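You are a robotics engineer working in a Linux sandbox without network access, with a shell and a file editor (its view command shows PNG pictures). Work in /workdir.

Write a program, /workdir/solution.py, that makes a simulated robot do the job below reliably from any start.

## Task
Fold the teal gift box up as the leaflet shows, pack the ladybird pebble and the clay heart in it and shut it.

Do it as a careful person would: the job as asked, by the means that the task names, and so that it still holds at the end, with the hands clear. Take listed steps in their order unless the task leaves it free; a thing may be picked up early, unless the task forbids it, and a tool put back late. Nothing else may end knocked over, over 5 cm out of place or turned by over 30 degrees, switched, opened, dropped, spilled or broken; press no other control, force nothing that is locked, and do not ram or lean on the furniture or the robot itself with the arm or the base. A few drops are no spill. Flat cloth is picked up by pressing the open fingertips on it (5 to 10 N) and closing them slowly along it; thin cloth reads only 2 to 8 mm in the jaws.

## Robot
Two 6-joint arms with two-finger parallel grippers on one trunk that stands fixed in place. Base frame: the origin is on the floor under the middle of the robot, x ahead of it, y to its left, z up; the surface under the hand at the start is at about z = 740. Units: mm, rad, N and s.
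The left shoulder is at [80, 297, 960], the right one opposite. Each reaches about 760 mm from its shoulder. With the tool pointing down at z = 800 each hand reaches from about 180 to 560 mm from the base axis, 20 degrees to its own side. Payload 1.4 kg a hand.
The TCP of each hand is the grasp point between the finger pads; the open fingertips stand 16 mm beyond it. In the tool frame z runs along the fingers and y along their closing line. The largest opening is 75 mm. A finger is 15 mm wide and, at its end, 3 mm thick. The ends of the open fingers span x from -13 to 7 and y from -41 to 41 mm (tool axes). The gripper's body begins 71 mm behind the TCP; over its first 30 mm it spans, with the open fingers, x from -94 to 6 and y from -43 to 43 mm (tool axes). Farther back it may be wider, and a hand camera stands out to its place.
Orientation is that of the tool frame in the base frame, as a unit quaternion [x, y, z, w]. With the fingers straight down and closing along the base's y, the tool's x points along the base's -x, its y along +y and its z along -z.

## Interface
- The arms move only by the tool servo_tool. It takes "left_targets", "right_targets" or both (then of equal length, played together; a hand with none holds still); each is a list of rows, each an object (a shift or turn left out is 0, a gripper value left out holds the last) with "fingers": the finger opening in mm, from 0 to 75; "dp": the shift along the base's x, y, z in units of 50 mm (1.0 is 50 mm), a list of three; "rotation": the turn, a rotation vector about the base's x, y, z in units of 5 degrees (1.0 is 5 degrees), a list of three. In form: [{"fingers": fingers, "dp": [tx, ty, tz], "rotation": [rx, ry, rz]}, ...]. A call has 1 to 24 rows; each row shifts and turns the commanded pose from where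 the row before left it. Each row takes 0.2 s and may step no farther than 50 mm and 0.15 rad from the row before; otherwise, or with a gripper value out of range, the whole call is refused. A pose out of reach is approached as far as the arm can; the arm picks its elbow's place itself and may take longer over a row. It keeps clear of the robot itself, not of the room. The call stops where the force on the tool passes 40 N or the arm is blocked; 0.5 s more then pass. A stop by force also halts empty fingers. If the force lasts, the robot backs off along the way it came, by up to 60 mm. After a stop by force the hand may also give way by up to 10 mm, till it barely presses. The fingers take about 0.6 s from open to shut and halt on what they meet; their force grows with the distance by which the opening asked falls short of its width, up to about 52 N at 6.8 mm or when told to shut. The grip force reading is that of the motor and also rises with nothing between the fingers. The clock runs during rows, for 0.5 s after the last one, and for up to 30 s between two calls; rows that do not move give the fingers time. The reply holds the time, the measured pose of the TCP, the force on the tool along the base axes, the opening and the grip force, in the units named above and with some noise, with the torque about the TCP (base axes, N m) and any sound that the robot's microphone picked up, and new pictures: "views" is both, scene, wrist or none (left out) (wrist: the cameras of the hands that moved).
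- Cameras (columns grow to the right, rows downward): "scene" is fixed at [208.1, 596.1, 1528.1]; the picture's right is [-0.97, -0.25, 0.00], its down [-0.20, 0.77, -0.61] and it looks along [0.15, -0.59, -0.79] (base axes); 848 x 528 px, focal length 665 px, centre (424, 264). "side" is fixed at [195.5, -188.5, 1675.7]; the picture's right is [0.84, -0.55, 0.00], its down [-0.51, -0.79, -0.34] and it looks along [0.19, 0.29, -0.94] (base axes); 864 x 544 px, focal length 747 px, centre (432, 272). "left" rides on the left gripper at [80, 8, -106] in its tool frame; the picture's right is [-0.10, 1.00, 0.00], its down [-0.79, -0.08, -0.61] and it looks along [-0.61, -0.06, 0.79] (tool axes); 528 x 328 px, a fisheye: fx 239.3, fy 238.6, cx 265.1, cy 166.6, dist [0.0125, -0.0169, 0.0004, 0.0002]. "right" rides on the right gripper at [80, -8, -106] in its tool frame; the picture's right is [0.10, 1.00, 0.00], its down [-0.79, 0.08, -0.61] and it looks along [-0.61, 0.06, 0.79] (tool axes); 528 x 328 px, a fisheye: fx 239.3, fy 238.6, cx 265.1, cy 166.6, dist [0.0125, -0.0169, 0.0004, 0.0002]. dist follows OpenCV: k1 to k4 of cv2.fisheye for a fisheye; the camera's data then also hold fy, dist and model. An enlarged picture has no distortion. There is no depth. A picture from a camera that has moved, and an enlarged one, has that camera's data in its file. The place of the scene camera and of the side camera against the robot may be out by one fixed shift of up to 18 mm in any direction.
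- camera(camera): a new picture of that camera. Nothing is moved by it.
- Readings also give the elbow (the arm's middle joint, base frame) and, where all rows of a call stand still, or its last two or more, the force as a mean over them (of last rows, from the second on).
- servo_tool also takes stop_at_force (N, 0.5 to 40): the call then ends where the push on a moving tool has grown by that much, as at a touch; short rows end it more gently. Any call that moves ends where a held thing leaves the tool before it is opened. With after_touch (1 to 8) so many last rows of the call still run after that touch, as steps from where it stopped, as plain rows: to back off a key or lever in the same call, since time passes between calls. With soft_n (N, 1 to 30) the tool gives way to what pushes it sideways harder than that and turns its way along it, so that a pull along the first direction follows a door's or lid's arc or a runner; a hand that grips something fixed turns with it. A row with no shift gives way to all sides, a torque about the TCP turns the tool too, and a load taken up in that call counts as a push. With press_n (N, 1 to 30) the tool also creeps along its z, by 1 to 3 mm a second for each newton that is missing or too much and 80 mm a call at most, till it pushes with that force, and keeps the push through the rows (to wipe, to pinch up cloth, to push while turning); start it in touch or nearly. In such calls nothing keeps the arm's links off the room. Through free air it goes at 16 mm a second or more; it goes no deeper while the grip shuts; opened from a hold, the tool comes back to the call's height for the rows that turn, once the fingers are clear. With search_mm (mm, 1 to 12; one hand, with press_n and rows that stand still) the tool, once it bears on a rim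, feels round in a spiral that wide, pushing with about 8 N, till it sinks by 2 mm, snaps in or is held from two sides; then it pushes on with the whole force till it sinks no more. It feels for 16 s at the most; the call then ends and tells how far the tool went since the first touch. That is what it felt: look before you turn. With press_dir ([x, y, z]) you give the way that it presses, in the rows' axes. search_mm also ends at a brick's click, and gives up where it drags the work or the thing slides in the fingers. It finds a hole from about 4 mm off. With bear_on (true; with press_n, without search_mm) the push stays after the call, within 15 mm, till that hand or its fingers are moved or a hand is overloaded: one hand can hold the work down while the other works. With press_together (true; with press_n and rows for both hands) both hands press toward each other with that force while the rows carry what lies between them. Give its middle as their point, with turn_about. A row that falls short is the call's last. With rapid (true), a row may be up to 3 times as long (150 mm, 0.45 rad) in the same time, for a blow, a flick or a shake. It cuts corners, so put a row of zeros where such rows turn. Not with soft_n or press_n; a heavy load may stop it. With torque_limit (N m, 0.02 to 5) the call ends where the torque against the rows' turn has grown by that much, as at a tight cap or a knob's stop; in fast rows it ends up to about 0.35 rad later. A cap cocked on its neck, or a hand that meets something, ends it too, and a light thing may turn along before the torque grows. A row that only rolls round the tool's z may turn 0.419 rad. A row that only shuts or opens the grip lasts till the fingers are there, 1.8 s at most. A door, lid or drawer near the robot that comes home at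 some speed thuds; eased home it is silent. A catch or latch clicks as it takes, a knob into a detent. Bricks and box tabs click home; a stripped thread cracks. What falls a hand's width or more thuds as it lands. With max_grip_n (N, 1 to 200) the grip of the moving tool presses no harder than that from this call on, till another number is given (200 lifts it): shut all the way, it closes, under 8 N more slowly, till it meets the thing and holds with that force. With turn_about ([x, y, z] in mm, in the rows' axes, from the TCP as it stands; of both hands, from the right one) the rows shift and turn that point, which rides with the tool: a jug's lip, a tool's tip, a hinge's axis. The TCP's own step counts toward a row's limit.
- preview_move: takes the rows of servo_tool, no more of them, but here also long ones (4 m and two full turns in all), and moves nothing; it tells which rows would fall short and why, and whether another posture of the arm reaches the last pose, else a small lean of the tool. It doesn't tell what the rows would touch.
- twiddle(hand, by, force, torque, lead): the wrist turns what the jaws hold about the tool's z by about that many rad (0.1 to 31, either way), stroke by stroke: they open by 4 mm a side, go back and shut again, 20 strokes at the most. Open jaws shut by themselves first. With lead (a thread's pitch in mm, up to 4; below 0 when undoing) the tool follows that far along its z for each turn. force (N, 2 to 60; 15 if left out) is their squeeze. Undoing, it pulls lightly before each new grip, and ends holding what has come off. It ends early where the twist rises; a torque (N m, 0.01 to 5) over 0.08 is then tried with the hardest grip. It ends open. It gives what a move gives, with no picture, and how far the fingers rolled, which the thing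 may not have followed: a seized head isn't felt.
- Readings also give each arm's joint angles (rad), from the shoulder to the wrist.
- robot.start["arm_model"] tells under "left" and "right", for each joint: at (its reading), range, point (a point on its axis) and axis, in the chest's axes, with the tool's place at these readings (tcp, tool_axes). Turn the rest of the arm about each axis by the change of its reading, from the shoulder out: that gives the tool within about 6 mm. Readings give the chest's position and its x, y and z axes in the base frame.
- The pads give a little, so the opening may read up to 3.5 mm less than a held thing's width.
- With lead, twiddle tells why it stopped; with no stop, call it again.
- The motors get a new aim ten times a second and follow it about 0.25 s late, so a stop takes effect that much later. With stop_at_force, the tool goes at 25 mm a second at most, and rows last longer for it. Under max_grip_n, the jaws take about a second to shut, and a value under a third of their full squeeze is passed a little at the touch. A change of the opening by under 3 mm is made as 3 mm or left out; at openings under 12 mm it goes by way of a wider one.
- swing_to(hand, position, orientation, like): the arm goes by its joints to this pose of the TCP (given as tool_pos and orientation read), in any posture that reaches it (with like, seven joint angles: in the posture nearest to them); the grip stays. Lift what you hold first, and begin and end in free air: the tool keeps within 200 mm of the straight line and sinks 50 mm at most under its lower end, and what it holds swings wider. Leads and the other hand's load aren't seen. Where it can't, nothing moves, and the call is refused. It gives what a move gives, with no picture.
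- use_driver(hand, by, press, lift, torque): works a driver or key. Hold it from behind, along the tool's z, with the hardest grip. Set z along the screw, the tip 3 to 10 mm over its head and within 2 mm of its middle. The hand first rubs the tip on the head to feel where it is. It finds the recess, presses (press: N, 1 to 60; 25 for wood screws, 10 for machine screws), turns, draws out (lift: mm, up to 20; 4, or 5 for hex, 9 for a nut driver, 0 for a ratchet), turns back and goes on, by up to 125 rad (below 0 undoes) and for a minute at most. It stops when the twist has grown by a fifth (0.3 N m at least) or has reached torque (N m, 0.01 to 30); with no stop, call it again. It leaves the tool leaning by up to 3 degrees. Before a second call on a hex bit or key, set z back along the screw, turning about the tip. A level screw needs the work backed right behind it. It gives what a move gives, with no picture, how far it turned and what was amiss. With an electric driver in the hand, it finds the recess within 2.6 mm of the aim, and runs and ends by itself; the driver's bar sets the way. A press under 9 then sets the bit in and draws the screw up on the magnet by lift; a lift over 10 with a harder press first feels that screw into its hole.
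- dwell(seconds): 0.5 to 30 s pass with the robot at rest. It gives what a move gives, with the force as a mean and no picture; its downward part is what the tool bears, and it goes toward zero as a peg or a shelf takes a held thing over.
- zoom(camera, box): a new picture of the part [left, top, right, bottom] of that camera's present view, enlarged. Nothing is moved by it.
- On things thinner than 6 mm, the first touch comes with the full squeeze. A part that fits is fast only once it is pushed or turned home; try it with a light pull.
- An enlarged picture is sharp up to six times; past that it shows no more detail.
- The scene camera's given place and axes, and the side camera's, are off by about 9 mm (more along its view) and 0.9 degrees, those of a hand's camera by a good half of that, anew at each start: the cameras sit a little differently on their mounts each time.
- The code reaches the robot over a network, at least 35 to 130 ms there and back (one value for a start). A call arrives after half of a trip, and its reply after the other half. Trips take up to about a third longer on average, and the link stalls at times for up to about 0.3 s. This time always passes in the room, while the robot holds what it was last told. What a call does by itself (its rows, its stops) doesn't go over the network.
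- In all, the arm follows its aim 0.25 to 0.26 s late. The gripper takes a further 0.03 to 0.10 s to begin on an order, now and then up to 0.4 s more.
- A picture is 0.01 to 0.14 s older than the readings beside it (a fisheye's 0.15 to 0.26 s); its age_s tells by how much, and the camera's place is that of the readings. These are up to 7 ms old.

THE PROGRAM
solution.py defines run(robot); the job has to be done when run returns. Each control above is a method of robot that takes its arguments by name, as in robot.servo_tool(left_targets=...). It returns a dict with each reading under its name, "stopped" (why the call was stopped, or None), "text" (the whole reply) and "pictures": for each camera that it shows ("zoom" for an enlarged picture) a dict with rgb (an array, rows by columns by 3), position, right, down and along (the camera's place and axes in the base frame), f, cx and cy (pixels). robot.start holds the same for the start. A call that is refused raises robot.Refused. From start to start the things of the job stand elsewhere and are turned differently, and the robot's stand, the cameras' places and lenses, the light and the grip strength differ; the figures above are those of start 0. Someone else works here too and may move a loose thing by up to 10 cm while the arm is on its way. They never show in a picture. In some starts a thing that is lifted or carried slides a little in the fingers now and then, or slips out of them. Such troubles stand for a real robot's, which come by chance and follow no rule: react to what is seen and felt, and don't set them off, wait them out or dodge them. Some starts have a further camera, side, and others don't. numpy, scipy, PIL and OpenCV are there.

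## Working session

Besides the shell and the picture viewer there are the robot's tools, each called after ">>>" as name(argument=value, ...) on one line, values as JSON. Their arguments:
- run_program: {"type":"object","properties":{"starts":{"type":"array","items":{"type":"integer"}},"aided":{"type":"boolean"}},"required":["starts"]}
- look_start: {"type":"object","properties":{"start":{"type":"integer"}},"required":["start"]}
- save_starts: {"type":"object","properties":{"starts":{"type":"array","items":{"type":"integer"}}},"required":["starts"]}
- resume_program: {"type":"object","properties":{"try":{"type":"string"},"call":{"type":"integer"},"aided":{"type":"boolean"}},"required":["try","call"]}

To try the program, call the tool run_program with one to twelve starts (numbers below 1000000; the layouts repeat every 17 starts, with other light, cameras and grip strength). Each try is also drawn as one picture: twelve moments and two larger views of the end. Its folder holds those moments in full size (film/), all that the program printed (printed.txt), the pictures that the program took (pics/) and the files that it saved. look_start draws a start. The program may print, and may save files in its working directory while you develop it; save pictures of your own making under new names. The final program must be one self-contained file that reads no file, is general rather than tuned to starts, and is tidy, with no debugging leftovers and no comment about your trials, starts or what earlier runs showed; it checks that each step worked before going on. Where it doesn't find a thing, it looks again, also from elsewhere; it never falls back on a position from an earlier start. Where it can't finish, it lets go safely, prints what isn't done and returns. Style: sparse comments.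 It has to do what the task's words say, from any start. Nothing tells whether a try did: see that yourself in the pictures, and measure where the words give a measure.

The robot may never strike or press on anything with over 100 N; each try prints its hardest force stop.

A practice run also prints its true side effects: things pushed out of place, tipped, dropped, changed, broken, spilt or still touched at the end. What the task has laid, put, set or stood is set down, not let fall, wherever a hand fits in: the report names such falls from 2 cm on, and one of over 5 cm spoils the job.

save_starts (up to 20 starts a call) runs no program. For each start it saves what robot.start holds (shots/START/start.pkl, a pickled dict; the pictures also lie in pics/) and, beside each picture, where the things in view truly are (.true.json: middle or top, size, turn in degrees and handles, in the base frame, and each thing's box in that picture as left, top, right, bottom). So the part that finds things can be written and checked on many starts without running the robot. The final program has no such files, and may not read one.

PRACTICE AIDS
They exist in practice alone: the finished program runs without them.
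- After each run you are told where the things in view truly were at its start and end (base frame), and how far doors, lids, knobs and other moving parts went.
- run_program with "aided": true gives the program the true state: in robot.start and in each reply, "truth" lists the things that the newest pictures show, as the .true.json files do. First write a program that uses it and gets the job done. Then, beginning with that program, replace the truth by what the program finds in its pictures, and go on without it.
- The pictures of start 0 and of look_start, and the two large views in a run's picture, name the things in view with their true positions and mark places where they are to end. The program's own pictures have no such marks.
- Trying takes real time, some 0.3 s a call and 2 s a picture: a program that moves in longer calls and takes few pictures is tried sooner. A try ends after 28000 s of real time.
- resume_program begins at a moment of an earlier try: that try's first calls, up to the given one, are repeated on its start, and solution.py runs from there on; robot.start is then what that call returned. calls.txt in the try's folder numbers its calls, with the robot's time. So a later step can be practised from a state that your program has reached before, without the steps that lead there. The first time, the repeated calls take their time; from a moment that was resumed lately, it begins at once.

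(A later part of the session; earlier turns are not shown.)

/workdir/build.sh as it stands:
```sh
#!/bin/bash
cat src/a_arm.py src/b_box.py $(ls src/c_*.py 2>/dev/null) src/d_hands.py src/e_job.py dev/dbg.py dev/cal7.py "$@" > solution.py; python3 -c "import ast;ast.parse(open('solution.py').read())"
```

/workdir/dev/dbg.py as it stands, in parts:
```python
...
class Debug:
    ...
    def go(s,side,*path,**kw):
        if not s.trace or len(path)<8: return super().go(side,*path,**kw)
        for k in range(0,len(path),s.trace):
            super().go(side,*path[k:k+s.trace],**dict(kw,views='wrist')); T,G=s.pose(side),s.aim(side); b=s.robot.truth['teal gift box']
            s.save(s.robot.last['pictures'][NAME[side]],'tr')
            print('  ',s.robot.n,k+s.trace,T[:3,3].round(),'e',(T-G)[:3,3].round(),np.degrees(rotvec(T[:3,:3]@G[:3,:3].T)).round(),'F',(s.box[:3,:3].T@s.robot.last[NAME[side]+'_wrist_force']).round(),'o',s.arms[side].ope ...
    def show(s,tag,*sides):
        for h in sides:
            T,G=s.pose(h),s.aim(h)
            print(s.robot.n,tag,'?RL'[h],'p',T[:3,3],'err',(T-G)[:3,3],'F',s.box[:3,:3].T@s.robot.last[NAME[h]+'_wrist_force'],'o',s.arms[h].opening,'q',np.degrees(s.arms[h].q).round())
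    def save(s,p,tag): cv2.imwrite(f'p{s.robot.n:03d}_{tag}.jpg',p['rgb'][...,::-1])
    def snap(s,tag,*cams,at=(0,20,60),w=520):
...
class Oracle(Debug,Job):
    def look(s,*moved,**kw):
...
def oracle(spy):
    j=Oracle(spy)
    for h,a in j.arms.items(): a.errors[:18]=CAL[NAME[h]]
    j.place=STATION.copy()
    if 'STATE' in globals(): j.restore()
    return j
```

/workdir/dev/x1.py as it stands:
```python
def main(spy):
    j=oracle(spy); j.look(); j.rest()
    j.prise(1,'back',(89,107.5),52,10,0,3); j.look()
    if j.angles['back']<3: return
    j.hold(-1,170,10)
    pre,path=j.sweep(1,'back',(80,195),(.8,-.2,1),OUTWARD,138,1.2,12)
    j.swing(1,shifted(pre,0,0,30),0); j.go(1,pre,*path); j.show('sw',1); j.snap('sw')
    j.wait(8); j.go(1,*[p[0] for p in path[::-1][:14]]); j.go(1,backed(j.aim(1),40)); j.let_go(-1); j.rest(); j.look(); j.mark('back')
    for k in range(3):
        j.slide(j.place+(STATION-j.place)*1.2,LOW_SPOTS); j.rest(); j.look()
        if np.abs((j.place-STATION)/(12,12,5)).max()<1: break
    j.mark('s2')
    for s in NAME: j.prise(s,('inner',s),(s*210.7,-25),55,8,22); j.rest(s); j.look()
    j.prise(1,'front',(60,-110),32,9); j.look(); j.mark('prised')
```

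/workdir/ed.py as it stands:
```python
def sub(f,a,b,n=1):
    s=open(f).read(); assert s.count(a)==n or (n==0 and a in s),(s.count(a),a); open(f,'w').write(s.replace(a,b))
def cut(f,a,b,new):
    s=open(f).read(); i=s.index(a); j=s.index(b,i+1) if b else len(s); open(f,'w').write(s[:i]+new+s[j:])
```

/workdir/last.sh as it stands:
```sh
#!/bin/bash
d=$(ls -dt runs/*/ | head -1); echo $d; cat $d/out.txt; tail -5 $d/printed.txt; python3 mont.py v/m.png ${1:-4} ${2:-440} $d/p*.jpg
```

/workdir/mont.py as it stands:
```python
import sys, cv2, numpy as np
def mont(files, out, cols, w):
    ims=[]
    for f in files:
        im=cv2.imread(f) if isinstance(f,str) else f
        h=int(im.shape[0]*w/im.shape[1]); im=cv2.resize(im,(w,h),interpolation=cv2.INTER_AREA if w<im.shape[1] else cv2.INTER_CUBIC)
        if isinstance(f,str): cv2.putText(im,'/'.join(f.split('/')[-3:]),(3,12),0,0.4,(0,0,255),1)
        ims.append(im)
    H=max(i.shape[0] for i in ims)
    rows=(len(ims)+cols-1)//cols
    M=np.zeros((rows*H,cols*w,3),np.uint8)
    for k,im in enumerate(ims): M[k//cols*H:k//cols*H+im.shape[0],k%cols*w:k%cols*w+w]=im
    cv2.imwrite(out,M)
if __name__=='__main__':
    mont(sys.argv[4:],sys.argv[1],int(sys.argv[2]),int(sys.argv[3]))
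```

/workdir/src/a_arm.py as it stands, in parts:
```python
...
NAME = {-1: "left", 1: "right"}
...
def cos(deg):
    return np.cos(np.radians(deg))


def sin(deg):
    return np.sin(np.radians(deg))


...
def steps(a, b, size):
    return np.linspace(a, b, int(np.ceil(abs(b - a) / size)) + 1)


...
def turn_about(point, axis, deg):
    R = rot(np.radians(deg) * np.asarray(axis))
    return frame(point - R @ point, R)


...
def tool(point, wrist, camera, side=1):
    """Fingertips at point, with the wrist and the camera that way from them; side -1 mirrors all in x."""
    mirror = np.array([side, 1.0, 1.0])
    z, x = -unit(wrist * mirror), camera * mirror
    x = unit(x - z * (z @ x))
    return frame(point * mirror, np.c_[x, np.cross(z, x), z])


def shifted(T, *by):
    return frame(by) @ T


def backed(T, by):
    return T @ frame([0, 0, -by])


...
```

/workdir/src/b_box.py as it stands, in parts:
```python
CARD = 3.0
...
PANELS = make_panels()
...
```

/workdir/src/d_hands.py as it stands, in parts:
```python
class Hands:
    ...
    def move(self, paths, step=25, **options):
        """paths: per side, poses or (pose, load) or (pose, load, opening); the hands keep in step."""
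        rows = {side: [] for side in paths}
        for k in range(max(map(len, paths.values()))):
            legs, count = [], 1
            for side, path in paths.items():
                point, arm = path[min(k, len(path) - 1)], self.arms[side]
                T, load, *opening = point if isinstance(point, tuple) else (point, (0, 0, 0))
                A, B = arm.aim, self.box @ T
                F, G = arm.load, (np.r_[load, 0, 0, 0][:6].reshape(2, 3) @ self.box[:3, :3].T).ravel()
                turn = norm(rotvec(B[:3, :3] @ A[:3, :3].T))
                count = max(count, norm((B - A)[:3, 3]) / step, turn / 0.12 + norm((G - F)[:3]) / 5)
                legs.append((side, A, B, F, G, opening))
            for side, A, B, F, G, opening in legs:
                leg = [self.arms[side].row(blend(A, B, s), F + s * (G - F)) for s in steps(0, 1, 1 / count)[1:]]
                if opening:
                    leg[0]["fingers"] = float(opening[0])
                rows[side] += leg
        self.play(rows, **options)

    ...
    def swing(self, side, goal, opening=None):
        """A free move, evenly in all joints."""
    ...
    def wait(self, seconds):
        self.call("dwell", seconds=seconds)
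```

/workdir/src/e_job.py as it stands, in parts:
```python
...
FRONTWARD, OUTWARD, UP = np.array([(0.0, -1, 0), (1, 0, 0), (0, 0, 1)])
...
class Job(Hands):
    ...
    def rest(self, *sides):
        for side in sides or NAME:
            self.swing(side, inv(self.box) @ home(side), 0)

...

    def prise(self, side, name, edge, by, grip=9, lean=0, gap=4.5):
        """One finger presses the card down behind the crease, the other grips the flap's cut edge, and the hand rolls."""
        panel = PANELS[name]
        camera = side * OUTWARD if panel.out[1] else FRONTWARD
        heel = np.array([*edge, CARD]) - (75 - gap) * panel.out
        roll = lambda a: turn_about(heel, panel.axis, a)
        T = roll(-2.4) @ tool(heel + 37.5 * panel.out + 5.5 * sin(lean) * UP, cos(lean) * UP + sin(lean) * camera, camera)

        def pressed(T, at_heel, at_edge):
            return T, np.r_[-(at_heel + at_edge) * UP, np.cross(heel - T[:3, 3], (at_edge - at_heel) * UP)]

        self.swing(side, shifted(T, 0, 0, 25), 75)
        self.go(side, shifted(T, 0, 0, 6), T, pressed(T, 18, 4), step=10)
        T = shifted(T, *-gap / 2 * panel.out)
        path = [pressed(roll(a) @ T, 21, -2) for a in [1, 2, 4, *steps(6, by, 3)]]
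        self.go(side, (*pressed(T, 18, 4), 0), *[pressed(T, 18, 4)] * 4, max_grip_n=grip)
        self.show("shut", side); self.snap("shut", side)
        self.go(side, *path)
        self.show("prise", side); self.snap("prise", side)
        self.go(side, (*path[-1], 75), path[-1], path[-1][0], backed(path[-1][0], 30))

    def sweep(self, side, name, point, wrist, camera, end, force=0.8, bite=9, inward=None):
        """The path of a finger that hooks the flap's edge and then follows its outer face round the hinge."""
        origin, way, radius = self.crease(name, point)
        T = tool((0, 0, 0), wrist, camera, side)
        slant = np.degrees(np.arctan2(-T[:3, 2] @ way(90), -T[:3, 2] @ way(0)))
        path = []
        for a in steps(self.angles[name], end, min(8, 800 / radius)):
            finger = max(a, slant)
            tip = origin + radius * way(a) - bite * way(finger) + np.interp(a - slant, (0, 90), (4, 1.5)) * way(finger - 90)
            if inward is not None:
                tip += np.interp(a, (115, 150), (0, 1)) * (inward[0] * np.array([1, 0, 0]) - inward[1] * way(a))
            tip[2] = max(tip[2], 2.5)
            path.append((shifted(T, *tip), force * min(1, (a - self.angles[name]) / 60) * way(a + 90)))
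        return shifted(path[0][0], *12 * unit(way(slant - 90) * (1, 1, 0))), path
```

>>> resume_program(try="029_start7", call=81, aided=true)

```text
start 7: the program ran to its end; ended at 188 s after 65 calls; force stops 0; side effects: none; picture: runs/037_start7/film.png
truly, at the start (base frame, mm): teal gift box middle [364.0, -8.0, 741.0], turned -98.0 degrees; ladybird pebble middle [286.0, 249.0, 751.0], turned -126.0 degrees; teal gift box inside top [368.0, -8.0, 743.0], turned -98.0 degrees; clay heart middle [290.0, -398.0, 748.0], turned -104.0 degrees; teal gift box right inner wall middle [340.0, -187.0, 741.0], turned to -0.0 degrees (shut 90.0, open 0.0); teal gift box right wall top middle [345.0, -154.0, 741.0], turned to -0.0 degrees (shut 90.0, open 0.0); teal gift box right outer wall middle [349.0, -121.0, 741.0], turned to -0.0 degrees (shut 90.0, open 0.0); teal gift box right back ear middle [428.0, -118.0, 741.0], turned to 0.0 degrees (shut 90.0, open 0.0); teal gift box right lid wing middle [507.0, -122.0, 741.0], turned to 0.0 degrees (shut 90.0, open 0.0); teal gift box right front ear middle [273.0, -98.0, 741.0], turned to -0.0 degrees (shut 90.0, open 0.0); teal gift box left front ear middle [300.0, 103.0, 741.0], turned to -0.0 degrees (shut 90.0, open 0.0); teal gift box front wall middle [286.0, 3.0, 741.0], turned to 0.0 degrees (shut 90.0, open 0.0); teal gift box back wall middle [443.0, -18.0, 741.0], turned to -0.0 degrees (shut 90.0, open 0.0); teal gift box left outer wall middle [379.0, 105.0, 741.0], turned to -0.0 degrees (shut 90.0, open 0.0); teal gift box left wall top middle [384.0, 139.0, 741.0], turned to -0.0 degrees (shut 90.0, open 0.0); teal gift box lid middle [520.0, -28.0, 741.0], turned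 to -0.0 degrees (shut 90.0, open 0.0)
truly, at the end (base frame, mm): teal gift box middle [398.0, 1.0, 741.0], turned -93.0 degrees; ladybird pebble middle [286.0, 249.0, 751.0], turned -126.0 degrees; teal gift box inside top [402.0, 1.0, 743.0], turned -93.0 degrees; clay heart middle [290.0, -398.0, 748.0], turned -104.0 degrees; teal gift box front wall middle [319.0, 5.0, 742.0], turned to 0.1 degrees (shut 90.0, open 0.0); teal gift box right front ear middle [315.0, -97.0, 742.0], turned to 0.0 degrees (shut 90.0, open 0.0); teal gift box right outer wall middle [393.0, -113.0, 742.0], turned to 0.0 degrees (shut 90.0, open 0.0); teal gift box right wall top middle [391.0, -147.0, 742.0], turned to 0.1 degrees (shut 90.0, open 0.0); teal gift box back wall middle [457.0, -2.0, 771.0], turned to 71.6 degrees (shut 90.0, open 0.0); teal gift box left front ear middle [325.0, 106.0, 742.0], turned to 1.2 degrees (shut 90.0, open 0.0); teal gift box right back ear middle [452.0, -103.0, 769.0], turned to -0.6 degrees (shut 90.0, open 0.0); teal gift box right inner wall middle [389.0, -180.0, 742.0], turned to 0.0 degrees (shut 90.0, open 0.0); teal gift box left inner wall middle [407.0, 181.0, 742.0], turned to 0.0 degrees (shut 90.0, open 0.0); teal gift box left outer wall middle [403.0, 115.0, 742.0], turned to 0.0 degrees (shut 90.0, open 0.0); teal gift box lid middle [481.0, -3.0, 844.0], turned to 0.2 degrees (shut 90.0, open 0.0); teal gift box right lid wing middle [476.0, -97.0, 844.0], turned to 1.4 degrees (shut 90.0, open 0.0)
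truly, parts that move: teal gift box right inner wall turns from 90 (shut) to 0 (open) degrees: -0 at the start, -0 to -0 on the way, 0 at the end; teal gift box right wall top turns from 90 (shut) to 0 (open) degrees: -0 at the start, -0 to 0.1 on the way, 0.1 at the end; teal gift box right outer wall turns from 90 (shut) to 0 (open) degrees: -0 at the start, -0 to -0 on the way, 0 at the end; teal gift box right back ear turns from 90 (shut) to 0 (open) degrees: 0 at the start, -0.6 to 0 on the way, -0.6 at the end; teal gift box right lid wing turns from 90 (shut) to 0 (open) degrees: 0 at the start, 0 to 1.4 on the way, 1.4 at the end; teal gift box right front ear turns from 90 (shut) to 0 (open) degrees: -0 at the start, -0 to -0 on the way, 0 at the end; teal gift box left front ear turns from 90 (shut) to 0 (open) degrees: -0 at the start, -0 to 1.3 on the way, 1.2 at the end; teal gift box front wall turns from 90 (shut) to 0 (open) degrees: 0 at the start, 0 to 13.8 on the way, 0.1 at the end
```

```bash
cd /workdir && cat $(ls -dt runs/*/ | head -1)/out.txt
```

```text
trial 8
  t=138.0 a=0 card=0.1 tool=-1.9 o=64.8 g=11.4 tip in card [  41.4 -112.1   -2.7] F [-0.5 -0.5 23.8] M [ 635.9 -109.9    0. ]
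  t=138.9 a=3 card=3.1 tool=0.9 o=64.6 g=11.2 tip in card [  41.8 -111.6   -2.2] F [ 3.1 -1.6 18.4] M [622.6 -40.4 -70. ]
  t=139.7 a=6 card=6.5 tool=4.0 o=64.6 g=9.7 tip in card [  41.7 -111.2   -2.2] F [ 1.8 -1.9 18.1] M [ 679.2 -177.9 -100. ]
  t=140.4 a=6 card=6.5 tool=4.0 o=64.6 g=9.6 tip in card [  41.7 -111.1   -2.1] F [ 1.5 -1.5 18.8] M [ 636.9 -129.8  -40. ]
  t=141.2 a=6 card=6.5 tool=4.0 o=64.6 g=10.1 tip in card [  41.7 -111.1   -2.1] F [ 2.1 -1.9 19. ] M [634.  -69.9 -60. ]
  t=141.9 a=9 card=9.7 tool=6.7 o=64.5 g=9.6 tip in card [  41.7 -110.7   -2.5] F [ 1.4 -2.2 18.1] M [ 687.8 -147.4  -30. ]
  t=142.7 a=9 card=9.7 tool=6.7 o=64.5 g=9.4 tip in card [  41.7 -110.7   -2.4] F [ 0.9 -1.7 18.8] M [ 695.9 -107.    10. ]
  t=143.4 a=9 card=9.7 tool=6.7 o=64.3 g=8.7 tip in card [  41.7 -110.6   -2.4] F [ 1.  -3.  18.8] M [ 665.9 -108.4  -40. ]
  t=144.2 a=9 card=9.7 tool=6.7 o=64.3 g=8.8 tip in card [  41.7 -110.6   -2.4] F [ 1.7 -2.8 19.9] M [675. -88.  20.]
  t=145.0 a=9 card=9.7 tool=6.7 o=64.3 g=9.4 tip in card [  41.7 -110.6   -2.4] F [ 1.4 -3.5 18.5] M [ 676.4 -117.9    0. ]
  t=145.7 a=9 card=9.7 tool=6.7 o=64.3 g=9.3 tip in card [  41.7 -110.6   -2.4] F [ 1.2 -2.  19. ] M [ 676.9 -127.9  -30. ]
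  t=146.5 a=9 card=9.7 tool=6.7 o=64.3 g=8.9 tip in card [  41.7 -110.6   -2.4] F [ 1.4 -1.9 18.5] M [704.9 -86.6 -30. ]
  t=147.2 a=9 card=9.7 tool=6.7 o=64.3 g=9.1 tip in card [  41.7 -110.6   -2.4] F [ 0.6 -2.2 18.8] M [684.9 -87.5 -40. ]
  t=148.0 a=9 card=9.7 tool=6.7 o=64.3 g=8.9 tip in card [  41.7 -110.6   -2.4] F [ 1.9 -1.9 18.2] M [ 687.3 -137.4  -40. ]
  t=148.8 a=11 card=11.9 tool=8.8 o=64.3 g=8.6 tip in card [  41.9 -110.2   -2.6] F [ 2.1 -2.6 17.7] M [ 707.3 -136.5 -140. ]
  t=149.5 a=11 card=11.9 tool=8.7 o=64.3 g=8.1 tip in card [  41.8 -110.3   -2.6] F [ 1.4 -2.5 19. ] M [ 644.   -69.4 -110. ]
  t=150.3 a=11 card=11.9 tool=8.7 o=64.3 g=8.3 tip in card [  41.8 -110.3   -2.6] F [ 1.8 -3.2 18.9] M [665.4 -98.4 -40. ]
  t=151.0 a=11 card=11.9 tool=8.7 o=64.3 g=8.3 tip in card [  41.8 -110.3   -2.6] F [ 1.7 -2.9 18.7] M [ 707.8 -146.5  -50. ]
  t=151.8 a=11 card=11.9 tool=8.7 o=64.3 g=8.4 tip in card [  41.8 -110.3   -2.6] F [ 2.1 -1.4 18.8] M [724.9 -85.6 -50. ]
  t=152.5 a=11 card=11.9 tool=8.7 o=64.3 g=8.1 tip in card [  41.8 -110.3   -2.6] F [ 1.1 -3.2 18.7] M [684.  -67.5 -90. ]
  t=153.3 a=13 card=13.7 tool=10.4 o=64.2 g=7.9 tip in card [  41.7 -110.4   -2.4] F [ 3.8 -4.  19.3] M [758.2  56.1  40. ]
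  t=154.1 a=13 card=13.7 tool=10.4 o=64.2 g=7.7 tip in card [  41.7 -110.2   -2.4] F [ 2.1 -1.8 19.3] M [722.  -25.7 -80. ]
  t=154.8 a=13 card=13.7 tool=10.4 o=64.2 g=7.5 tip in card [  41.7 -110.2   -2.4] F [ 1.7 -2.5 19.3] M [733.9 -65.1 -50. ]
  t=155.6 a=13 card=13.7 tool=10.4 o=64.2 g=7.8 tip in card [  41.7 -110.3   -2.4] F [ 1.5 -2.7 19.8] M [743.  -44.7 -90. ]
114 t=160 look [399.0, 1.0, 741.0] -93.0 0 back=72
trial 5
  t=165.7 a=0 card=0.2 tool=-1.8 o=65.8 g=6.6 tip in card [  41.  -112.5   -2.7] F [-1.3  0.1 23.7] M [685.6 -96.3 -30. ]
  t=166.7 a=3 card=3.4 tool=1.1 o=65.6 g=6.1 tip in card [  41.1 -111.8   -2.2] F [ 1.1 -2.2 17.1] M [ 637.6 -138.7 -130. ]
  t=167.4 a=6 card=6.7 tool=4.0 o=65.4 g=6.0 tip in card [  41.1 -111.6   -2.2] F [ 1.4 -2.5 18.2] M [ 690.5 -196.2 -120. ]
  t=168.2 a=6 card=6.7 tool=4.0 o=65.4 g=5.0 tip in card [  41.  -111.5   -2.2] F [ 1.6 -2.6 17.9] M [ 656.1 -107.8 -140. ]
  t=168.9 a=6 card=6.7 tool=4.0 o=65.4 g=5.4 tip in card [  41.  -111.6   -2.2] F [ 0.9 -1.8 19.1] M [675.6 -96.8 -80. ]
  t=169.7 a=9 card=9.8 tool=6.8 o=65.4 g=4.6 tip in card [  41.1 -111.2   -2.4] F [ 2.2 -3.7 19.8] M [ 756.5 -112.8  -70. ]
  t=170.4 a=9 card=9.8 tool=6.8 o=65.4 g=5.1 tip in card [  40.9 -111.2   -2.4] F [ 1.3 -2.1 18.3] M [ 680.5 -196.7  -80. ]
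  t=171.2 a=9 card=9.8 tool=6.8 o=65.4 g=4.8 tip in card [  40.9 -111.2   -2.4] F [ 0.8 -2.5 19.9] M [ 687.6 -136.2  -70. ]
  t=172.0 a=9 card=9.8 tool=6.8 o=65.4 g=4.7 tip in card [  40.9 -111.2   -2.4] F [ 1.4 -2.1 18.9] M [ 665.1  -87.3 -110. ]
  t=172.7 a=9 card=9.8 tool=6.8 o=65.4 g=4.8 tip in card [  40.9 -111.2   -2.4] F [ 1.2 -1.6 19.3] M [ 688.1 -146.2  -60. ]
  t=173.5 a=9 card=9.8 tool=6.8 o=65.4 g=4.5 tip in card [  40.9 -111.2   -2.4] F [ 0.7 -2.2 18.3] M [ 676.1 -106.8  -90. ]
  t=174.2 a=9 card=9.8 tool=6.8 o=65.4 g=4.8 tip in card [  40.9 -111.2   -2.4] F [ 1.  -1.9 17.7] M [ 697.5 -135.7 -100. ]
  t=175.0 a=9 card=9.8 tool=6.8 o=65.4 g=5.1 tip in card [  40.9 -111.2   -2.4] F [ 0.8 -2.6 18.9] M [665.1 -87.3 -60. ]
  t=175.7 a=9 card=9.8 tool=6.8 o=65.4 g=4.4 tip in card [  40.9 -111.2   -2.4] F [ 1.2 -2.7 19.3] M [665.6 -97.3 -90. ]
  t=176.5 a=11 card=11.8 tool=8.7 o=65.3 g=3.8 tip in card [  41.1 -110.7   -2.4] F [ 1.4 -3.3 18.8] M [ 759.  -162.7  -80. ]
  t=177.2 a=11 card=11.8 tool=8.7 o=65.3 g=4.8 tip in card [  41.1 -110.7   -2.4] F [ 1.4 -2.3 18.5] M [725.  -84.3 -90. ]
  t=178.0 a=11 card=11.8 tool=8.7 o=65.3 g=4.2 tip in card [  41.1 -110.7   -2.4] F [ 1.7 -2.2 18.4] M [715.6 -94.8 -80. ]
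  t=178.8 a=11 card=11.8 tool=8.7 o=65.3 g=4.0 tip in card [  41.1 -110.7   -2.4] F [ 1.4 -3.  19.4] M [685.1 -86.3 -70. ]
  t=179.5 a=11 card=11.8 tool=8.7 o=65.3 g=4.0 tip in card [  41.1 -110.7   -2.4] F [ 1.1 -2.6 18.6] M [ 726.  -104.3  -80. ]
  t=180.3 a=11 card=11.8 tool=8.7 o=65.3 g=3.9 tip in card [  41.1 -110.7   -2.4] F [ 2.2 -2.9 18.5] M [ 716.5 -114.8  -60. ]
  t=181.1 a=13 card=13.8 tool=10.7 o=65.3 g=3.6 tip in card [  41.  -110.5   -2.3] F [ 3.8 -4.4 20. ] M [742.6 -33.4 -20. ]
  t=181.8 a=13 card=13.8 tool=10.7 o=65.3 g=3.6 tip in card [  41.  -110.5   -2.2] F [ 2.5 -2.5 18.8] M [ 643.7  -58.3 -100. ]
  t=182.6 a=13 card=13.8 tool=10.7 o=65.1 g=3.6 tip in card [  41.  -110.4   -2.2] F [ 2.3 -3.2 18.6] M [ 687.1 -126.2  -80. ]
  t=183.3 a=13 card=13.8 tool=10.7 o=65.1 g=3.5 tip in card [  41.  -110.4   -2.2] F [ 1.6 -3.1 17.8] M [635.6 -98.8 -60. ]
146 t=188 look [398.0, 1.0, 741.0] -93.0 0 back=72
```

```bash
cd /workdir
python3 - <<'E'
from ed import *
cut('src/e_job.py','    def prise(','    def sweep(','''    def prise(self, side, name, edge, by, lean=0, gap=4.0):
        """One finger presses the card down behind the crease, the other grips the flap's cut edge, and the hand rolls."""
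        panel = PANELS[name]
        camera = side * OUTWARD if panel.out[1] else FRONTWARD
        span = (edge - panel.hinge[:2]) @ panel.out[:2] + 9
        heel = np.array([*edge, CARD]) - span * panel.out
        upright = tool(heel + 5.5 * sin(lean) * UP, cos(lean) * UP + sin(lean) * camera, camera)

        def rolled(a, width, at_heel, at_edge):
            T = turn_about(heel, panel.axis, a - 2.4) @ shifted(upright, *width / 2 * panel.out)
            return T, np.r_[-(at_heel + at_edge) * UP, np.cross(heel - T[:3, 3], (at_edge - at_heel) * UP)]

        T, load = rolled(0, span + gap, 13, 4)
        self.swing(side, shifted(T, 0, 0, 25), span + gap)
        self.go(side, shifted(T, 0, 0, 6), T, (T, load), step=10)
        path = [(*rolled(0, span, 13, 4), span - 3)] * 3
        path += [(*rolled(a, span, 15, -2), span - 3 - 3.1 * (a > 12) - 3.1 * (a > 32)) for a in [1, 2, 4, *steps(6, by, 3)]]
        self.go(side, *path, max_grip_n=200)
        self.wait(3)
        self.show("prise", side); self.snap("prise", side)
        T, load, _ = path[-1]
        self.go(side, (T, load, 75), (T, load), T, backed(T, 30))

''')
sub('src/d_hands.py','''                if opening:
                    leg[0]["fingers"] = float(opening[0])
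''','''                if opening and opening[0] != asked.get(side):
                    leg[0]["fingers"] = asked[side] = float(opening[0])
''')
sub('src/d_hands.py','rows = {side: [] for side in paths}','rows, asked = {side: [] for side in paths}, {}')
sub('dev/x1.py','52,10,0,3','50,0,3'); sub('dev/x1.py','55,8,22','50,22'); sub('dev/x1.py','32,9)','32)')
sub('dev/dbg.py',"'o',s.arms[h].opening,'q'","'o',s.arms[h].opening,'g',s.robot.last[NAME[h]+'_gripper_force'],'q'")
E
./build.sh dev/x1.py
```

```text
(no output)
```

>>> run_program(starts=[7], aided=true)

```text
start 7: the program ran to its end; ended at 23 s after 17 calls; force stops 0; side effects: none; picture: runs/038_start7/film.png
truly, at the start (base frame, mm): teal gift box middle [364.0, -8.0, 741.0], turned -98.0 degrees; ladybird pebble middle [286.0, 249.0, 751.0], turned -126.0 degrees; teal gift box inside top [368.0, -8.0, 743.0], turned -98.0 degrees; clay heart middle [290.0, -398.0, 748.0], turned -104.0 degrees; teal gift box right inner wall middle [340.0, -187.0, 741.0], turned to -0.0 degrees (shut 90.0, open 0.0); teal gift box right wall top middle [345.0, -154.0, 741.0], turned to -0.0 degrees (shut 90.0, open 0.0); teal gift box right outer wall middle [349.0, -121.0, 741.0], turned to -0.0 degrees (shut 90.0, open 0.0); teal gift box right back ear middle [428.0, -118.0, 741.0], turned to 0.0 degrees (shut 90.0, open 0.0); teal gift box right lid wing middle [507.0, -122.0, 741.0], turned to 0.0 degrees (shut 90.0, open 0.0); teal gift box right front ear middle [273.0, -98.0, 741.0], turned to -0.0 degrees (shut 90.0, open 0.0); teal gift box left front ear middle [300.0, 103.0, 741.0], turned to -0.0 degrees (shut 90.0, open 0.0); teal gift box front wall middle [286.0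, 3.0, 741.0], turned to 0.0 degrees (shut 90.0, open 0.0); teal gift box back wall middle [443.0, -18.0, 741.0], turned to -0.0 degrees (shut 90.0, open 0.0); teal gift box left outer wall middle [379.0, 105.0, 741.0], turned to -0.0 degrees (shut 90.0, open 0.0); teal gift box left wall top middle [384.0, 139.0, 741.0], turned to -0.0 degrees (shut 90.0, open 0.0); teal gift box lid middle [520.0, -28.0, 741.0], turned to -0.0 degrees (shut 90.0, open 0.0)
truly, at the end (base frame, mm): teal gift box middle [362.0, -7.0, 741.0], turned -97.0 degrees; ladybird pebble middle [286.0, 249.0, 751.0], turned -126.0 degrees; teal gift box inside top [366.0, -8.0, 743.0], turned -97.0 degrees; clay heart middle [290.0, -398.0, 748.0], turned -104.0 degrees; teal gift box right outer wall middle [348.0, -121.0, 741.0], turned to -0.0 degrees (shut 90.0, open 0.0); teal gift box right back ear middle [427.0, -117.0, 742.0], turned to 0.3 degrees (shut 90.0, open 0.0); teal gift box right wall top middle [344.0, -154.0, 742.0], turned to 0.0 degrees (shut 90.0, open 0.0); teal gift box right inner wall middle [340.0, -187.0, 742.0], turned to -0.0 degrees (shut 90.0, open 0.0); teal gift box back wall middle [441.0, -17.0, 742.0], turned to 0.5 degrees (shut 90.0, open 0.0); teal gift box right front ear middle [272.0, -99.0, 742.0], turned to 0.2 degrees (shut 90.0, open 0.0); teal gift box right lid wing middle [506.0, -120.0, 742.0], turned to 0.6 degrees (shut 90.0, open 0.0); teal gift box front wall middle [283.0, 2.0, 742.0], turned to 0.2 degrees (shut 90.0, open 0.0); teal gift box lid middle [518.0, -26.0, 742.0], turned to -0.7 degrees (shut 90.0, open 0.0); teal gift box left inner wall middle [383.0, 172.0, 742.0], turned to 0.0 degrees (shut 90.0, open 0.0); teal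 gift box left wall top middle [379.0, 139.0, 742.0], turned to 0.0 degrees (shut 90.0, open 0.0); teal gift box left back ear middle [451.0, 84.0, 742.0], turned to -0.0 degrees (shut 90.0, open 0.0)
truly, parts that move: teal gift box right inner wall turns from 90 (shut) to 0 (open) degrees: -0 at the start, -0 to -0 on the way, -0 at the end; teal gift box right wall top turns from 90 (shut) to 0 (open) degrees: -0 at the start, -0 to -0 on the way, 0 at the end; teal gift box right outer wall turns from 90 (shut) to 0 (open) degrees: -0 at the start, -0 to -0 on the way, -0 at the end; teal gift box right back ear turns from 90 (shut) to 0 (open) degrees: 0 at the start, 0 to 0.3 on the way, 0.3 at the end; teal gift box right lid wing turns from 90 (shut) to 0 (open) degrees: 0 at the start, 0 to 0.6 on the way, 0.6 at the end; teal gift box right front ear turns from 90 (shut) to 0 (open) degrees: -0 at the start, -0 to 0.2 on the way, 0.2 at the end; teal gift box left front ear turns from 90 (shut) to 0 (open) degrees: -0 at the start, -0 to -0 on the way, -0 at the end; teal gift box front wall turns from 90 (shut) to 0 (open) degrees: 0 at the start, 0 to 0.2 on the way, 0.2 at the end
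```

```bash
cd /workdir && ./last.sh 5 350
```

```text
runs/038_start7/
5 t=1 look [364.0, -8.0, 741.0] -98.0 0 
11 prise R p [86.  61.1 22.6] err [-3.  -1.7 -5.4] F [ 0.5  1.5 13.4] o 56.8 g 0.1 q [ 51.  36. 127. -17. 129. -47.]
12 t=20 prise [362.0, -7.0, 742.0] -97.0 0 
17 t=23 look [362.0, -7.0, 741.0] -97.0 0 
```

View /workdir/v/m.png

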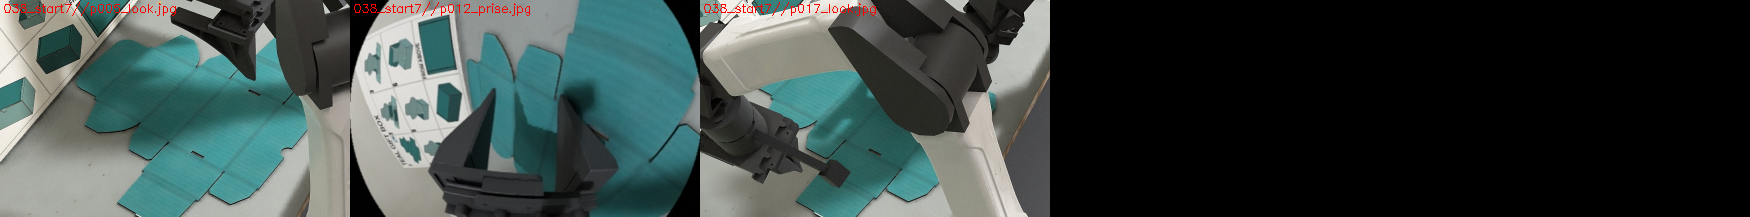

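```bash
cd /workdir && python3 - <<'E'
from ed import *
sub('dev/dbg.py',"'o',s.arms[side].opening,b[","'o',s.arms[side].opening,'g',s.robot.last[NAME[side]+'_gripper_force'],b[")
E
cat > dev/x2.py <<'E'
def main(spy):
    j=oracle(spy); j.look(); j.rest(); j.trace=1
    j.prise(1,'back',(89,107.5),40,0,3); j.look()
E
./build.sh dev/x2.py
```

```text
(no output)
```

>>> run_program(starts=[7], aided=true)

```text
start 7: the program ran to its end; ended at 34 s after 35 calls; force stops 0; side effects: none; picture: runs/039_start7/film.png
truly, at the start (base frame, mm): teal gift box middle [364.0, -8.0, 741.0], turned -98.0 degrees; ladybird pebble middle [286.0, 249.0, 751.0], turned -126.0 degrees; teal gift box inside top [368.0, -8.0, 743.0], turned -98.0 degrees; clay heart middle [290.0, -398.0, 748.0], turned -104.0 degrees; teal gift box right inner wall middle [340.0, -187.0, 741.0], turned to -0.0 degrees (shut 90.0, open 0.0); teal gift box right wall top middle [345.0, -154.0, 741.0], turned to -0.0 degrees (shut 90.0, open 0.0); teal gift box right outer wall middle [349.0, -121.0, 741.0], turned to -0.0 degrees (shut 90.0, open 0.0); teal gift box right back ear middle [428.0, -118.0, 741.0], turned to 0.0 degrees (shut 90.0, open 0.0); teal gift box right lid wing middle [507.0, -122.0, 741.0], turned to 0.0 degrees (shut 90.0, open 0.0); teal gift box right front ear middle [273.0, -98.0, 741.0], turned to -0.0 degrees (shut 90.0, open 0.0); teal gift box left front ear middle [300.0, 103.0, 741.0], turned to -0.0 degrees (shut 90.0, open 0.0); teal gift box front wall middle [286.0, 3.0, 741.0], turned to 0.0 degrees (shut 90.0, open 0.0); teal gift box back wall middle [443.0, -18.0, 741.0], turned to -0.0 degrees (shut 90.0, open 0.0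); teal gift box left outer wall middle [379.0, 105.0, 741.0], turned to -0.0 degrees (shut 90.0, open 0.0); teal gift box left wall top middle [384.0, 139.0, 741.0], turned to -0.0 degrees (shut 90.0, open 0.0); teal gift box lid middle [520.0, -28.0, 741.0], turned to -0.0 degrees (shut 90.0, open 0.0)
truly, at the end (base frame, mm): teal gift box middle [365.0, -8.0, 741.0], turned -98.0 degrees; ladybird pebble middle [286.0, 249.0, 751.0], turned -126.0 degrees; teal gift box inside top [369.0, -8.0, 743.0], turned -98.0 degrees; clay heart middle [290.0, -398.0, 748.0], turned -104.0 degrees; teal gift box right back ear middle [429.0, -118.0, 742.0], turned to 0.4 degrees (shut 90.0, open 0.0); teal gift box right outer wall middle [350.0, -121.0, 741.0], turned to -0.0 degrees (shut 90.0, open 0.0); teal gift box right wall top middle [346.0, -154.0, 742.0], turned to 0.0 degrees (shut 90.0, open 0.0); teal gift box back wall middle [444.0, -18.0, 742.0], turned to 0.5 degrees (shut 90.0, open 0.0); teal gift box right inner wall middle [341.0, -187.0, 742.0], turned to 0.0 degrees (shut 90.0, open 0.0); teal gift box right front ear middle [274.0, -98.0, 742.0], turned to 0.0 degrees (shut 90.0, open 0.0); teal gift box right lid wing middle [509.0, -122.0, 742.0], turned to 0.4 degrees (shut 90.0, open 0.0); teal gift box front wall middle [287.0, 3.0, 742.0], turned to 0.0 degrees (shut 90.0, open 0.0); teal gift box lid middle [521.0, -28.0, 742.0], turned to -0.7 degrees (shut 90.0, open 0.0); teal gift box left inner wall middle [389.0, 172.0, 742.0], turned to 0.0 degrees (shut 90.0, open 0.0); teal gift box left wall top middle [384.0, 139.0, 742.0], turned to 0.0 degrees (shut 90.0, open 0.0); teal gift box left back ear middle [456.0, 82.0, 742.0],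 turned to -0.0 degrees (shut 90.0, open 0.0)
truly, parts that move: teal gift box right inner wall turns from 90 (shut) to 0 (open) degrees: -0 at the start, -0 to -0 on the way, 0 at the end; teal gift box right wall top turns from 90 (shut) to 0 (open) degrees: -0 at the start, -0 to -0 on the way, 0 at the end; teal gift box right outer wall turns from 90 (shut) to 0 (open) degrees: -0 at the start, -0 to -0 on the way, -0 at the end; teal gift box right back ear turns from 90 (shut) to 0 (open) degrees: 0 at the start, 0 to 0.4 on the way, 0.4 at the end; teal gift box right lid wing turns from 90 (shut) to 0 (open) degrees: 0 at the start, 0 to 0.4 on the way, 0.4 at the end; teal gift box right front ear turns from 90 (shut) to 0 (open) degrees: -0 at the start, -0 to -0 on the way, 0 at the end; teal gift box left front ear turns from 90 (shut) to 0 (open) degrees: -0 at the start, -0 to -0 on the way, -0 at the end; teal gift box front wall turns from 90 (shut) to 0 (open) degrees: 0 at the start, 0 to 0 on the way, 0 at the end
```

```bash
cd /workdir && cat $(ls -dt runs/*/ | head -1)/out.txt
```

```text
5 t=1 look [364.0, -8.0, 741.0] -98.0 0 
   10 1 [89. 74. -1.] e [-0. -0. -3.] [-0. -0.  0.] F [-0.  1. 17.] o 66.2 g 6.6 [365.0, -8.0, 742.0] -98.0 
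   11 2 [89. 74. -1.] e [-0. -0. -3.] [-0. -0.  0.] F [-1.  2. 18.] o 66.2 g 6.4 [365.0, -8.0, 742.0] -98.0 
   12 3 [89. 74. -1.] e [-0. -0. -3.] [-0. -0.  0.] F [-2.  1. 17.] o 66.2 g 6.6 [365.0, -8.0, 742.0] -98.0 
   13 4 [89. 74.  1.] e [ 0.  1. -2.] [-0. -0.  0.] F [-3.  4. 12.] o 66.1 g 6.8 [365.0, -8.0, 742.0] -98.0 
   14 5 [89. 74.  1.] e [ 0.  1. -1.] [ 0. -0. -0.] F [-2.  3. 12.] o 66.1 g 6.7 [365.0, -8.0, 742.0] -98.0 back=2
   15 6 [89. 74.  3.] e [ 0.  0. -1.] [-0. -0.  0.] F [-1.  2. 13.] o 65.9 g 6.0 [365.0, -8.0, 742.0] -98.0 back=4
   16 7 [89. 74.  4.] e [ 0.  0. -1.] [-0.  0. -0.] F [-3.  3. 14.] o 65.9 g 5.7 [365.0, -8.0, 742.0] -98.0 back=7
   17 8 [89. 74.  6.] e [ 0.  0. -1.] [-1. -0. -0.] F [-3.  3. 11.] o 65.8 g 3.9 [365.0, -8.0, 742.0] -98.0 back=10
   18 9 [89. 72.  7.] e [-0. -1. -2.] [-0.  0. -0.] F [-3.  2. 13.] o 64.6 g 0.0 [365.0, -8.0, 742.0] -98.0 
   19 10 [89. 71.  8.] e [-0. -2. -2.] [-0. -0. -0.] F [-0.  2. 13.] o 61.4 g 0.3 [365.0, -8.0, 742.0] -97.0 
   20 11 [89. 70. 10.] e [-0. -2. -2.] [-1.  0. -0.] F [-1.  1. 12.] o 61.4 g 0.0 [365.0, -8.0, 742.0] -97.0 
   21 12 [89. 69. 11.] e [-0. -3. -2.] [-1.  0. -0.] F [-2.  2. 12.] o 61.4 g 0.1 [365.0, -8.0, 742.0] -97.0 
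   22 13 [89. 69. 13.] e [-0. -3. -2.] [-1.  0. -0.] F [-1.  2. 12.] o 61.4 g 0.1 [365.0, -8.0, 742.0] -97.0 
   23 14 [89. 68. 14.] e [-0. -3. -2.] [-1.  0.  0.] F [ 2. -1. 13.] o 61.3 g 0.0 [365.0, -8.0, 742.0] -97.0 
   24 15 [89. 67. 15.] e [-0. -3. -3.] [-1. -0.  0.] F [-2.  1. 15.] o 61.1 g 0.0 [365.0, -8.0, 742.0] -97.0 
   25 16 [88. 66. 17.] e [-1. -3. -2.] [-0.  0.  0.] F [-2.  1. 13.] o 61.1 g 0.1 [365.0, -8.0, 742.0] -97.0 
   26 17 [89. 65. 17.] e [-0. -4. -4.] [-1.  0.  0.] F [-2.  1. 12.] o 57.6 g 0.0 [365.0, -8.0, 742.0] -97.0 
   27 18 [89. 64. 18.] e [-0. -4. -4.] [-1.  0.  0.] F [ 0.  1. 11.] o 57.6 g 0.2 [365.0, -8.0, 742.0] -97.0 
   28 19 [88. 62. 20.] e [-1. -4. -4.] [-1.  1.  0.] F [-0. -0. 11.] o 57.4 g 0.1 [365.0, -8.0, 742.0] -97.0 
29 prise R p [88.3 62.5 19.7] err [-0.7 -4.3 -3.9] F [-0.8  0.7 12.2] o 57.4 g 0.0 q [ 48.  35. 121.  -3. 120. -46.]
30 t=30 prise [365.0, -8.0, 742.0] -97.0 0 
35 t=34 look [365.0, -8.0, 741.0] -98.0 0 
```

```bash
cd /workdir && python3 - <<'E'
from ed import *
f='src/e_job.py'
sub(f,"@ panel.out[:2] + 9","@ panel.out[:2] + 10")
sub(f,"rolled(0, span + gap, 13, 4)","rolled(0, span + gap, 16, 4)")
sub(f,"rolled(0, span, 13, 4), span - 3)","rolled(0, span, 16, 4), span - 6)")
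sub(f,"rolled(a, span, 15, -2), span - 3 - 3.1 * (a > 12) - 3.1 * (a > 32))","rolled(a, span - 2 - a / 10, 19, -2), span - 6 - 3.1 * (a > 5) - 3.1 * (a > 22))")
sub(f,"T = turn_about(heel, panel.axis, a - 2.4) @ shifted(upright, *width / 2 * panel.out)","T = turn_about(heel, panel.axis, a - 2.4) @ shifted(upright, *width / 2 * panel.out)\n            moment = np.cross(heel - T[:3, 3], (at_edge - at_heel) * UP)")
sub(f,"return T, np.r_[-(at_heel + at_edge) * UP, np.cross(heel - T[:3, 3], (at_edge - at_heel) * UP)]","return shifted(T, *max(0, span - width) * panel.out), np.r_[-(at_heel + at_edge) * UP, moment]")
E
sed -i 's/trace=1/trace=2/; s/,40,0,3/,50,0,3/' dev/x2.py
./build.sh dev/x2.py
```

```text
(no output)
```

>>> run_program(starts=[7], aided=true)

```text
start 7: the program ran to its end; ended at 29 s after 27 calls; force stops 0; side effects: none; picture: runs/040_start7/film.png
truly, at the start (base frame, mm): teal gift box middle [364.0, -8.0, 741.0], turned -98.0 degrees; ladybird pebble middle [286.0, 249.0, 751.0], turned -126.0 degrees; teal gift box inside top [368.0, -8.0, 743.0], turned -98.0 degrees; clay heart middle [290.0, -398.0, 748.0], turned -104.0 degrees; teal gift box right inner wall middle [340.0, -187.0, 741.0], turned to -0.0 degrees (shut 90.0, open 0.0); teal gift box right wall top middle [345.0, -154.0, 741.0], turned to -0.0 degrees (shut 90.0, open 0.0); teal gift box right outer wall middle [349.0, -121.0, 741.0], turned to -0.0 degrees (shut 90.0, open 0.0); teal gift box right back ear middle [428.0, -118.0, 741.0], turned to 0.0 degrees (shut 90.0, open 0.0); teal gift box right lid wing middle [507.0, -122.0, 741.0], turned to 0.0 degrees (shut 90.0, open 0.0); teal gift box right front ear middle [273.0, -98.0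, 741.0], turned to -0.0 degrees (shut 90.0, open 0.0); teal gift box left front ear middle [300.0, 103.0, 741.0], turned to -0.0 degrees (shut 90.0, open 0.0); teal gift box front wall middle [286.0, 3.0, 741.0], turned to 0.0 degrees (shut 90.0, open 0.0); teal gift box back wall middle [443.0, -18.0, 741.0], turned to -0.0 degrees (shut 90.0, open 0.0); teal gift box left outer wall middle [379.0, 105.0, 741.0], turned to -0.0 degrees (shut 90.0, open 0.0); teal gift box left wall top middle [384.0, 139.0, 741.0], turned to -0.0 degrees (shut 90.0, open 0.0); teal gift box lid middle [520.0, -28.0, 741.0], turned to -0.0 degrees (shut 90.0, open 0.0)
truly, at the end (base frame, mm): teal gift box middle [362.0, -7.0, 741.0], turned -98.0 degrees; ladybird pebble middle [286.0, 249.0, 751.0], turned -126.0 degrees; teal gift box inside top [366.0, -8.0, 743.0], turned -98.0 degrees; clay heart middle [290.0, -398.0, 748.0], turned -104.0 degrees; teal gift box right outer wall middle [347.0, -120.0, 742.0], turned to 0.0 degrees (shut 90.0, open 0.0); teal gift box right back ear middle [426.0, -118.0, 742.0], turned to 0.9 degrees (shut 90.0, open 0.0); teal gift box right wall top middle [343.0, -154.0, 742.0], turned to 0.3 degrees (shut 90.0, open 0.0); teal gift box right inner wall middle [339.0, -186.0, 742.0], turned to 0.0 degrees (shut 90.0, open 0.0); teal gift box back wall middle [441.0, -18.0, 742.0], turned to 0.5 degrees (shut 90.0, open 0.0); teal gift box right front ear middle [272.0, -97.0, 742.0], turned to 0.2 degrees (shut 90.0, open 0.0); teal gift box right lid wing middle [506.0, -121.0, 742.0], turned to 0.4 degrees (shut 90.0, open 0.0); teal gift box front wall middle [284.0, 3.0, 742.0], turned to 0.0 degrees (shut 90.0, open 0.0); teal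 gift box lid middle [518.0, -28.0, 742.0], turned to -0.7 degrees (shut 90.0, open 0.0); teal gift box left inner wall middle [386.0, 172.0, 742.0], turned to 0.0 degrees (shut 90.0, open 0.0); teal gift box left wall top middle [382.0, 139.0, 742.0], turned to 0.0 degrees (shut 90.0, open 0.0); teal gift box left back ear middle [453.0, 83.0, 742.0], turned to -0.0 degrees (shut 90.0, open 0.0)
truly, parts that move: teal gift box right inner wall turns from 90 (shut) to 0 (open) degrees: -0 at the start, -0 to -0 on the way, 0 at the end; teal gift box right wall top turns from 90 (shut) to 0 (open) degrees: -0 at the start, -0 to 0.3 on the way, 0.3 at the end; teal gift box right outer wall turns from 90 (shut) to 0 (open) degrees: -0 at the start, -0 to -0 on the way, 0 at the end; teal gift box right back ear turns from 90 (shut) to 0 (open) degrees: 0 at the start, 0 to 0.9 on the way, 0.9 at the end; teal gift box right lid wing turns from 90 (shut) to 0 (open) degrees: 0 at the start, 0 to 0.4 on the way, 0.4 at the end; teal gift box right front ear turns from 90 (shut) to 0 (open) degrees: -0 at the start, -0 to 0.2 on the way, 0.2 at the end; teal gift box left front ear turns from 90 (shut) to 0 (open) degrees: -0 at the start, -0 to -0 on the way, -0 at the end; teal gift box front wall turns from 90 (shut) to 0 (open) degrees: 0 at the start, 0 to 0 on the way, 0 at the end
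```

```bash
cd /workdir && cat $(ls -dt runs/*/ | head -1)/out.txt
```

```text
5 t=1 look [364.0, -8.0, 741.0] -98.0 0 
   10 2 [86. 75. -1.] e [-3.  2. -3.] [0. 1. 0.] F [-1.  1. 19.] o 63.7 g 8.4 [363.0, -7.0, 742.0] -97.0 
   11 4 [86. 76.  0.] e [-3.  1. -2.] [0. 0. 0.] F [-1.  1. 14.] o 63.7 g 8.0 [363.0, -7.0, 742.0] -97.0 
   12 6 [87. 76.  2.] e [-2.  1. -2.] [0. 1. 0.] F [-2.  4. 15.] o 63.7 g 8.2 [363.0, -7.0, 742.0] -97.0 back=4
   13 8 [86. 76.  5.] e [-3.  1. -2.] [-0.  1.  0.] F [-3.  3. 15.] o 61.0 g 6.9 [363.0, -7.0, 742.0] -97.0 back=9
   14 10 [86. 73.  8.] e [-3. -1. -2.] [-0.  1.  0.] F [-4.  3. 15.] o 59.4 g 0.1 [363.0, -7.0, 742.0] -97.0 
   15 12 [86. 72. 11.] e [-3. -2. -3.] [-1.  1.  0.] F [-2.  1. 17.] o 59.0 g 0.0 [363.0, -7.0, 742.0] -97.0 
   16 14 [86. 69. 12.] e [-3. -4. -4.] [-1.  1.  0.] F [-2.  1. 16.] o 55.7 g 0.1 [363.0, -7.0, 742.0] -97.0 
   17 16 [86. 68. 15.] e [-3. -4. -4.] [-1.  1.  0.] F [ 0.  1. 16.] o 55.5 g 0.1 [363.0, -7.0, 742.0] -97.0 
   18 18 [86. 66. 17.] e [-3. -5. -4.] [-2.  1.  0.] F [ 0.  0. 16.] o 55.4 g 0.2 [363.0, -7.0, 742.0] -97.0 
   19 20 [86. 64. 19.] e [-3. -5. -5.] [-2.  1.  0.] F [-0. -0. 17.] o 55.2 g 0.1 [363.0, -7.0, 742.0] -97.0 
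   20 22 [86. 61. 21.] e [-3. -5. -5.] [-1.  1.  1.] F [ 1. -1. 19.] o 55.0 g 0.0 [363.0, -7.0, 742.0] -97.0 
21 prise R p [85.9 61.4 20.6] err [-3.1 -5.3 -5.1] F [ 1.   0.  18.7] o 55.0 g 0.0 q [ 51.  37. 127. -17. 129. -47.]
22 t=26 prise [363.0, -7.0, 742.0] -97.0 0 
27 t=29 look [362.0, -7.0, 741.0] -98.0 0 
```

```bash
cd /workdir && python3 - <<'E'
from ed import *
f='src/e_job.py'
cut(f,"        def rolled(","        self.go(side, *path, max_grip_n=200)",'''        def rolled(a, width, at_heel, at_edge, push=0):
            T = turn_about(heel, panel.axis, a - 2.4) @ shifted(upright, *width / 2 * panel.out)
            moment = np.cross(heel - T[:3, 3], (at_edge - at_heel) * UP)
            return shifted(T, *max(0, span - width) * panel.out), np.r_[-(at_heel + at_edge) * UP - push * panel.out, moment]

        T, load = rolled(0, span + gap, 22, 4)
        self.swing(side, shifted(T, 0, 0, 25), span + gap)
        self.go(side, shifted(T, 0, 0, 6), T, (T, load), step=10)
        path = [(*rolled(0, span, 22, 4), span - 5)] * 3
        path += [(*rolled(a, span - 1 - a / 10, 29, -2, 5), span - 5 - 3.1 * (a > 8) - 3.1 * (a > 25)) for a in [1, 2, 4, *steps(6, by, 3)]]
''')
E
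./build.sh dev/x2.py
```

```text
(no output)
```

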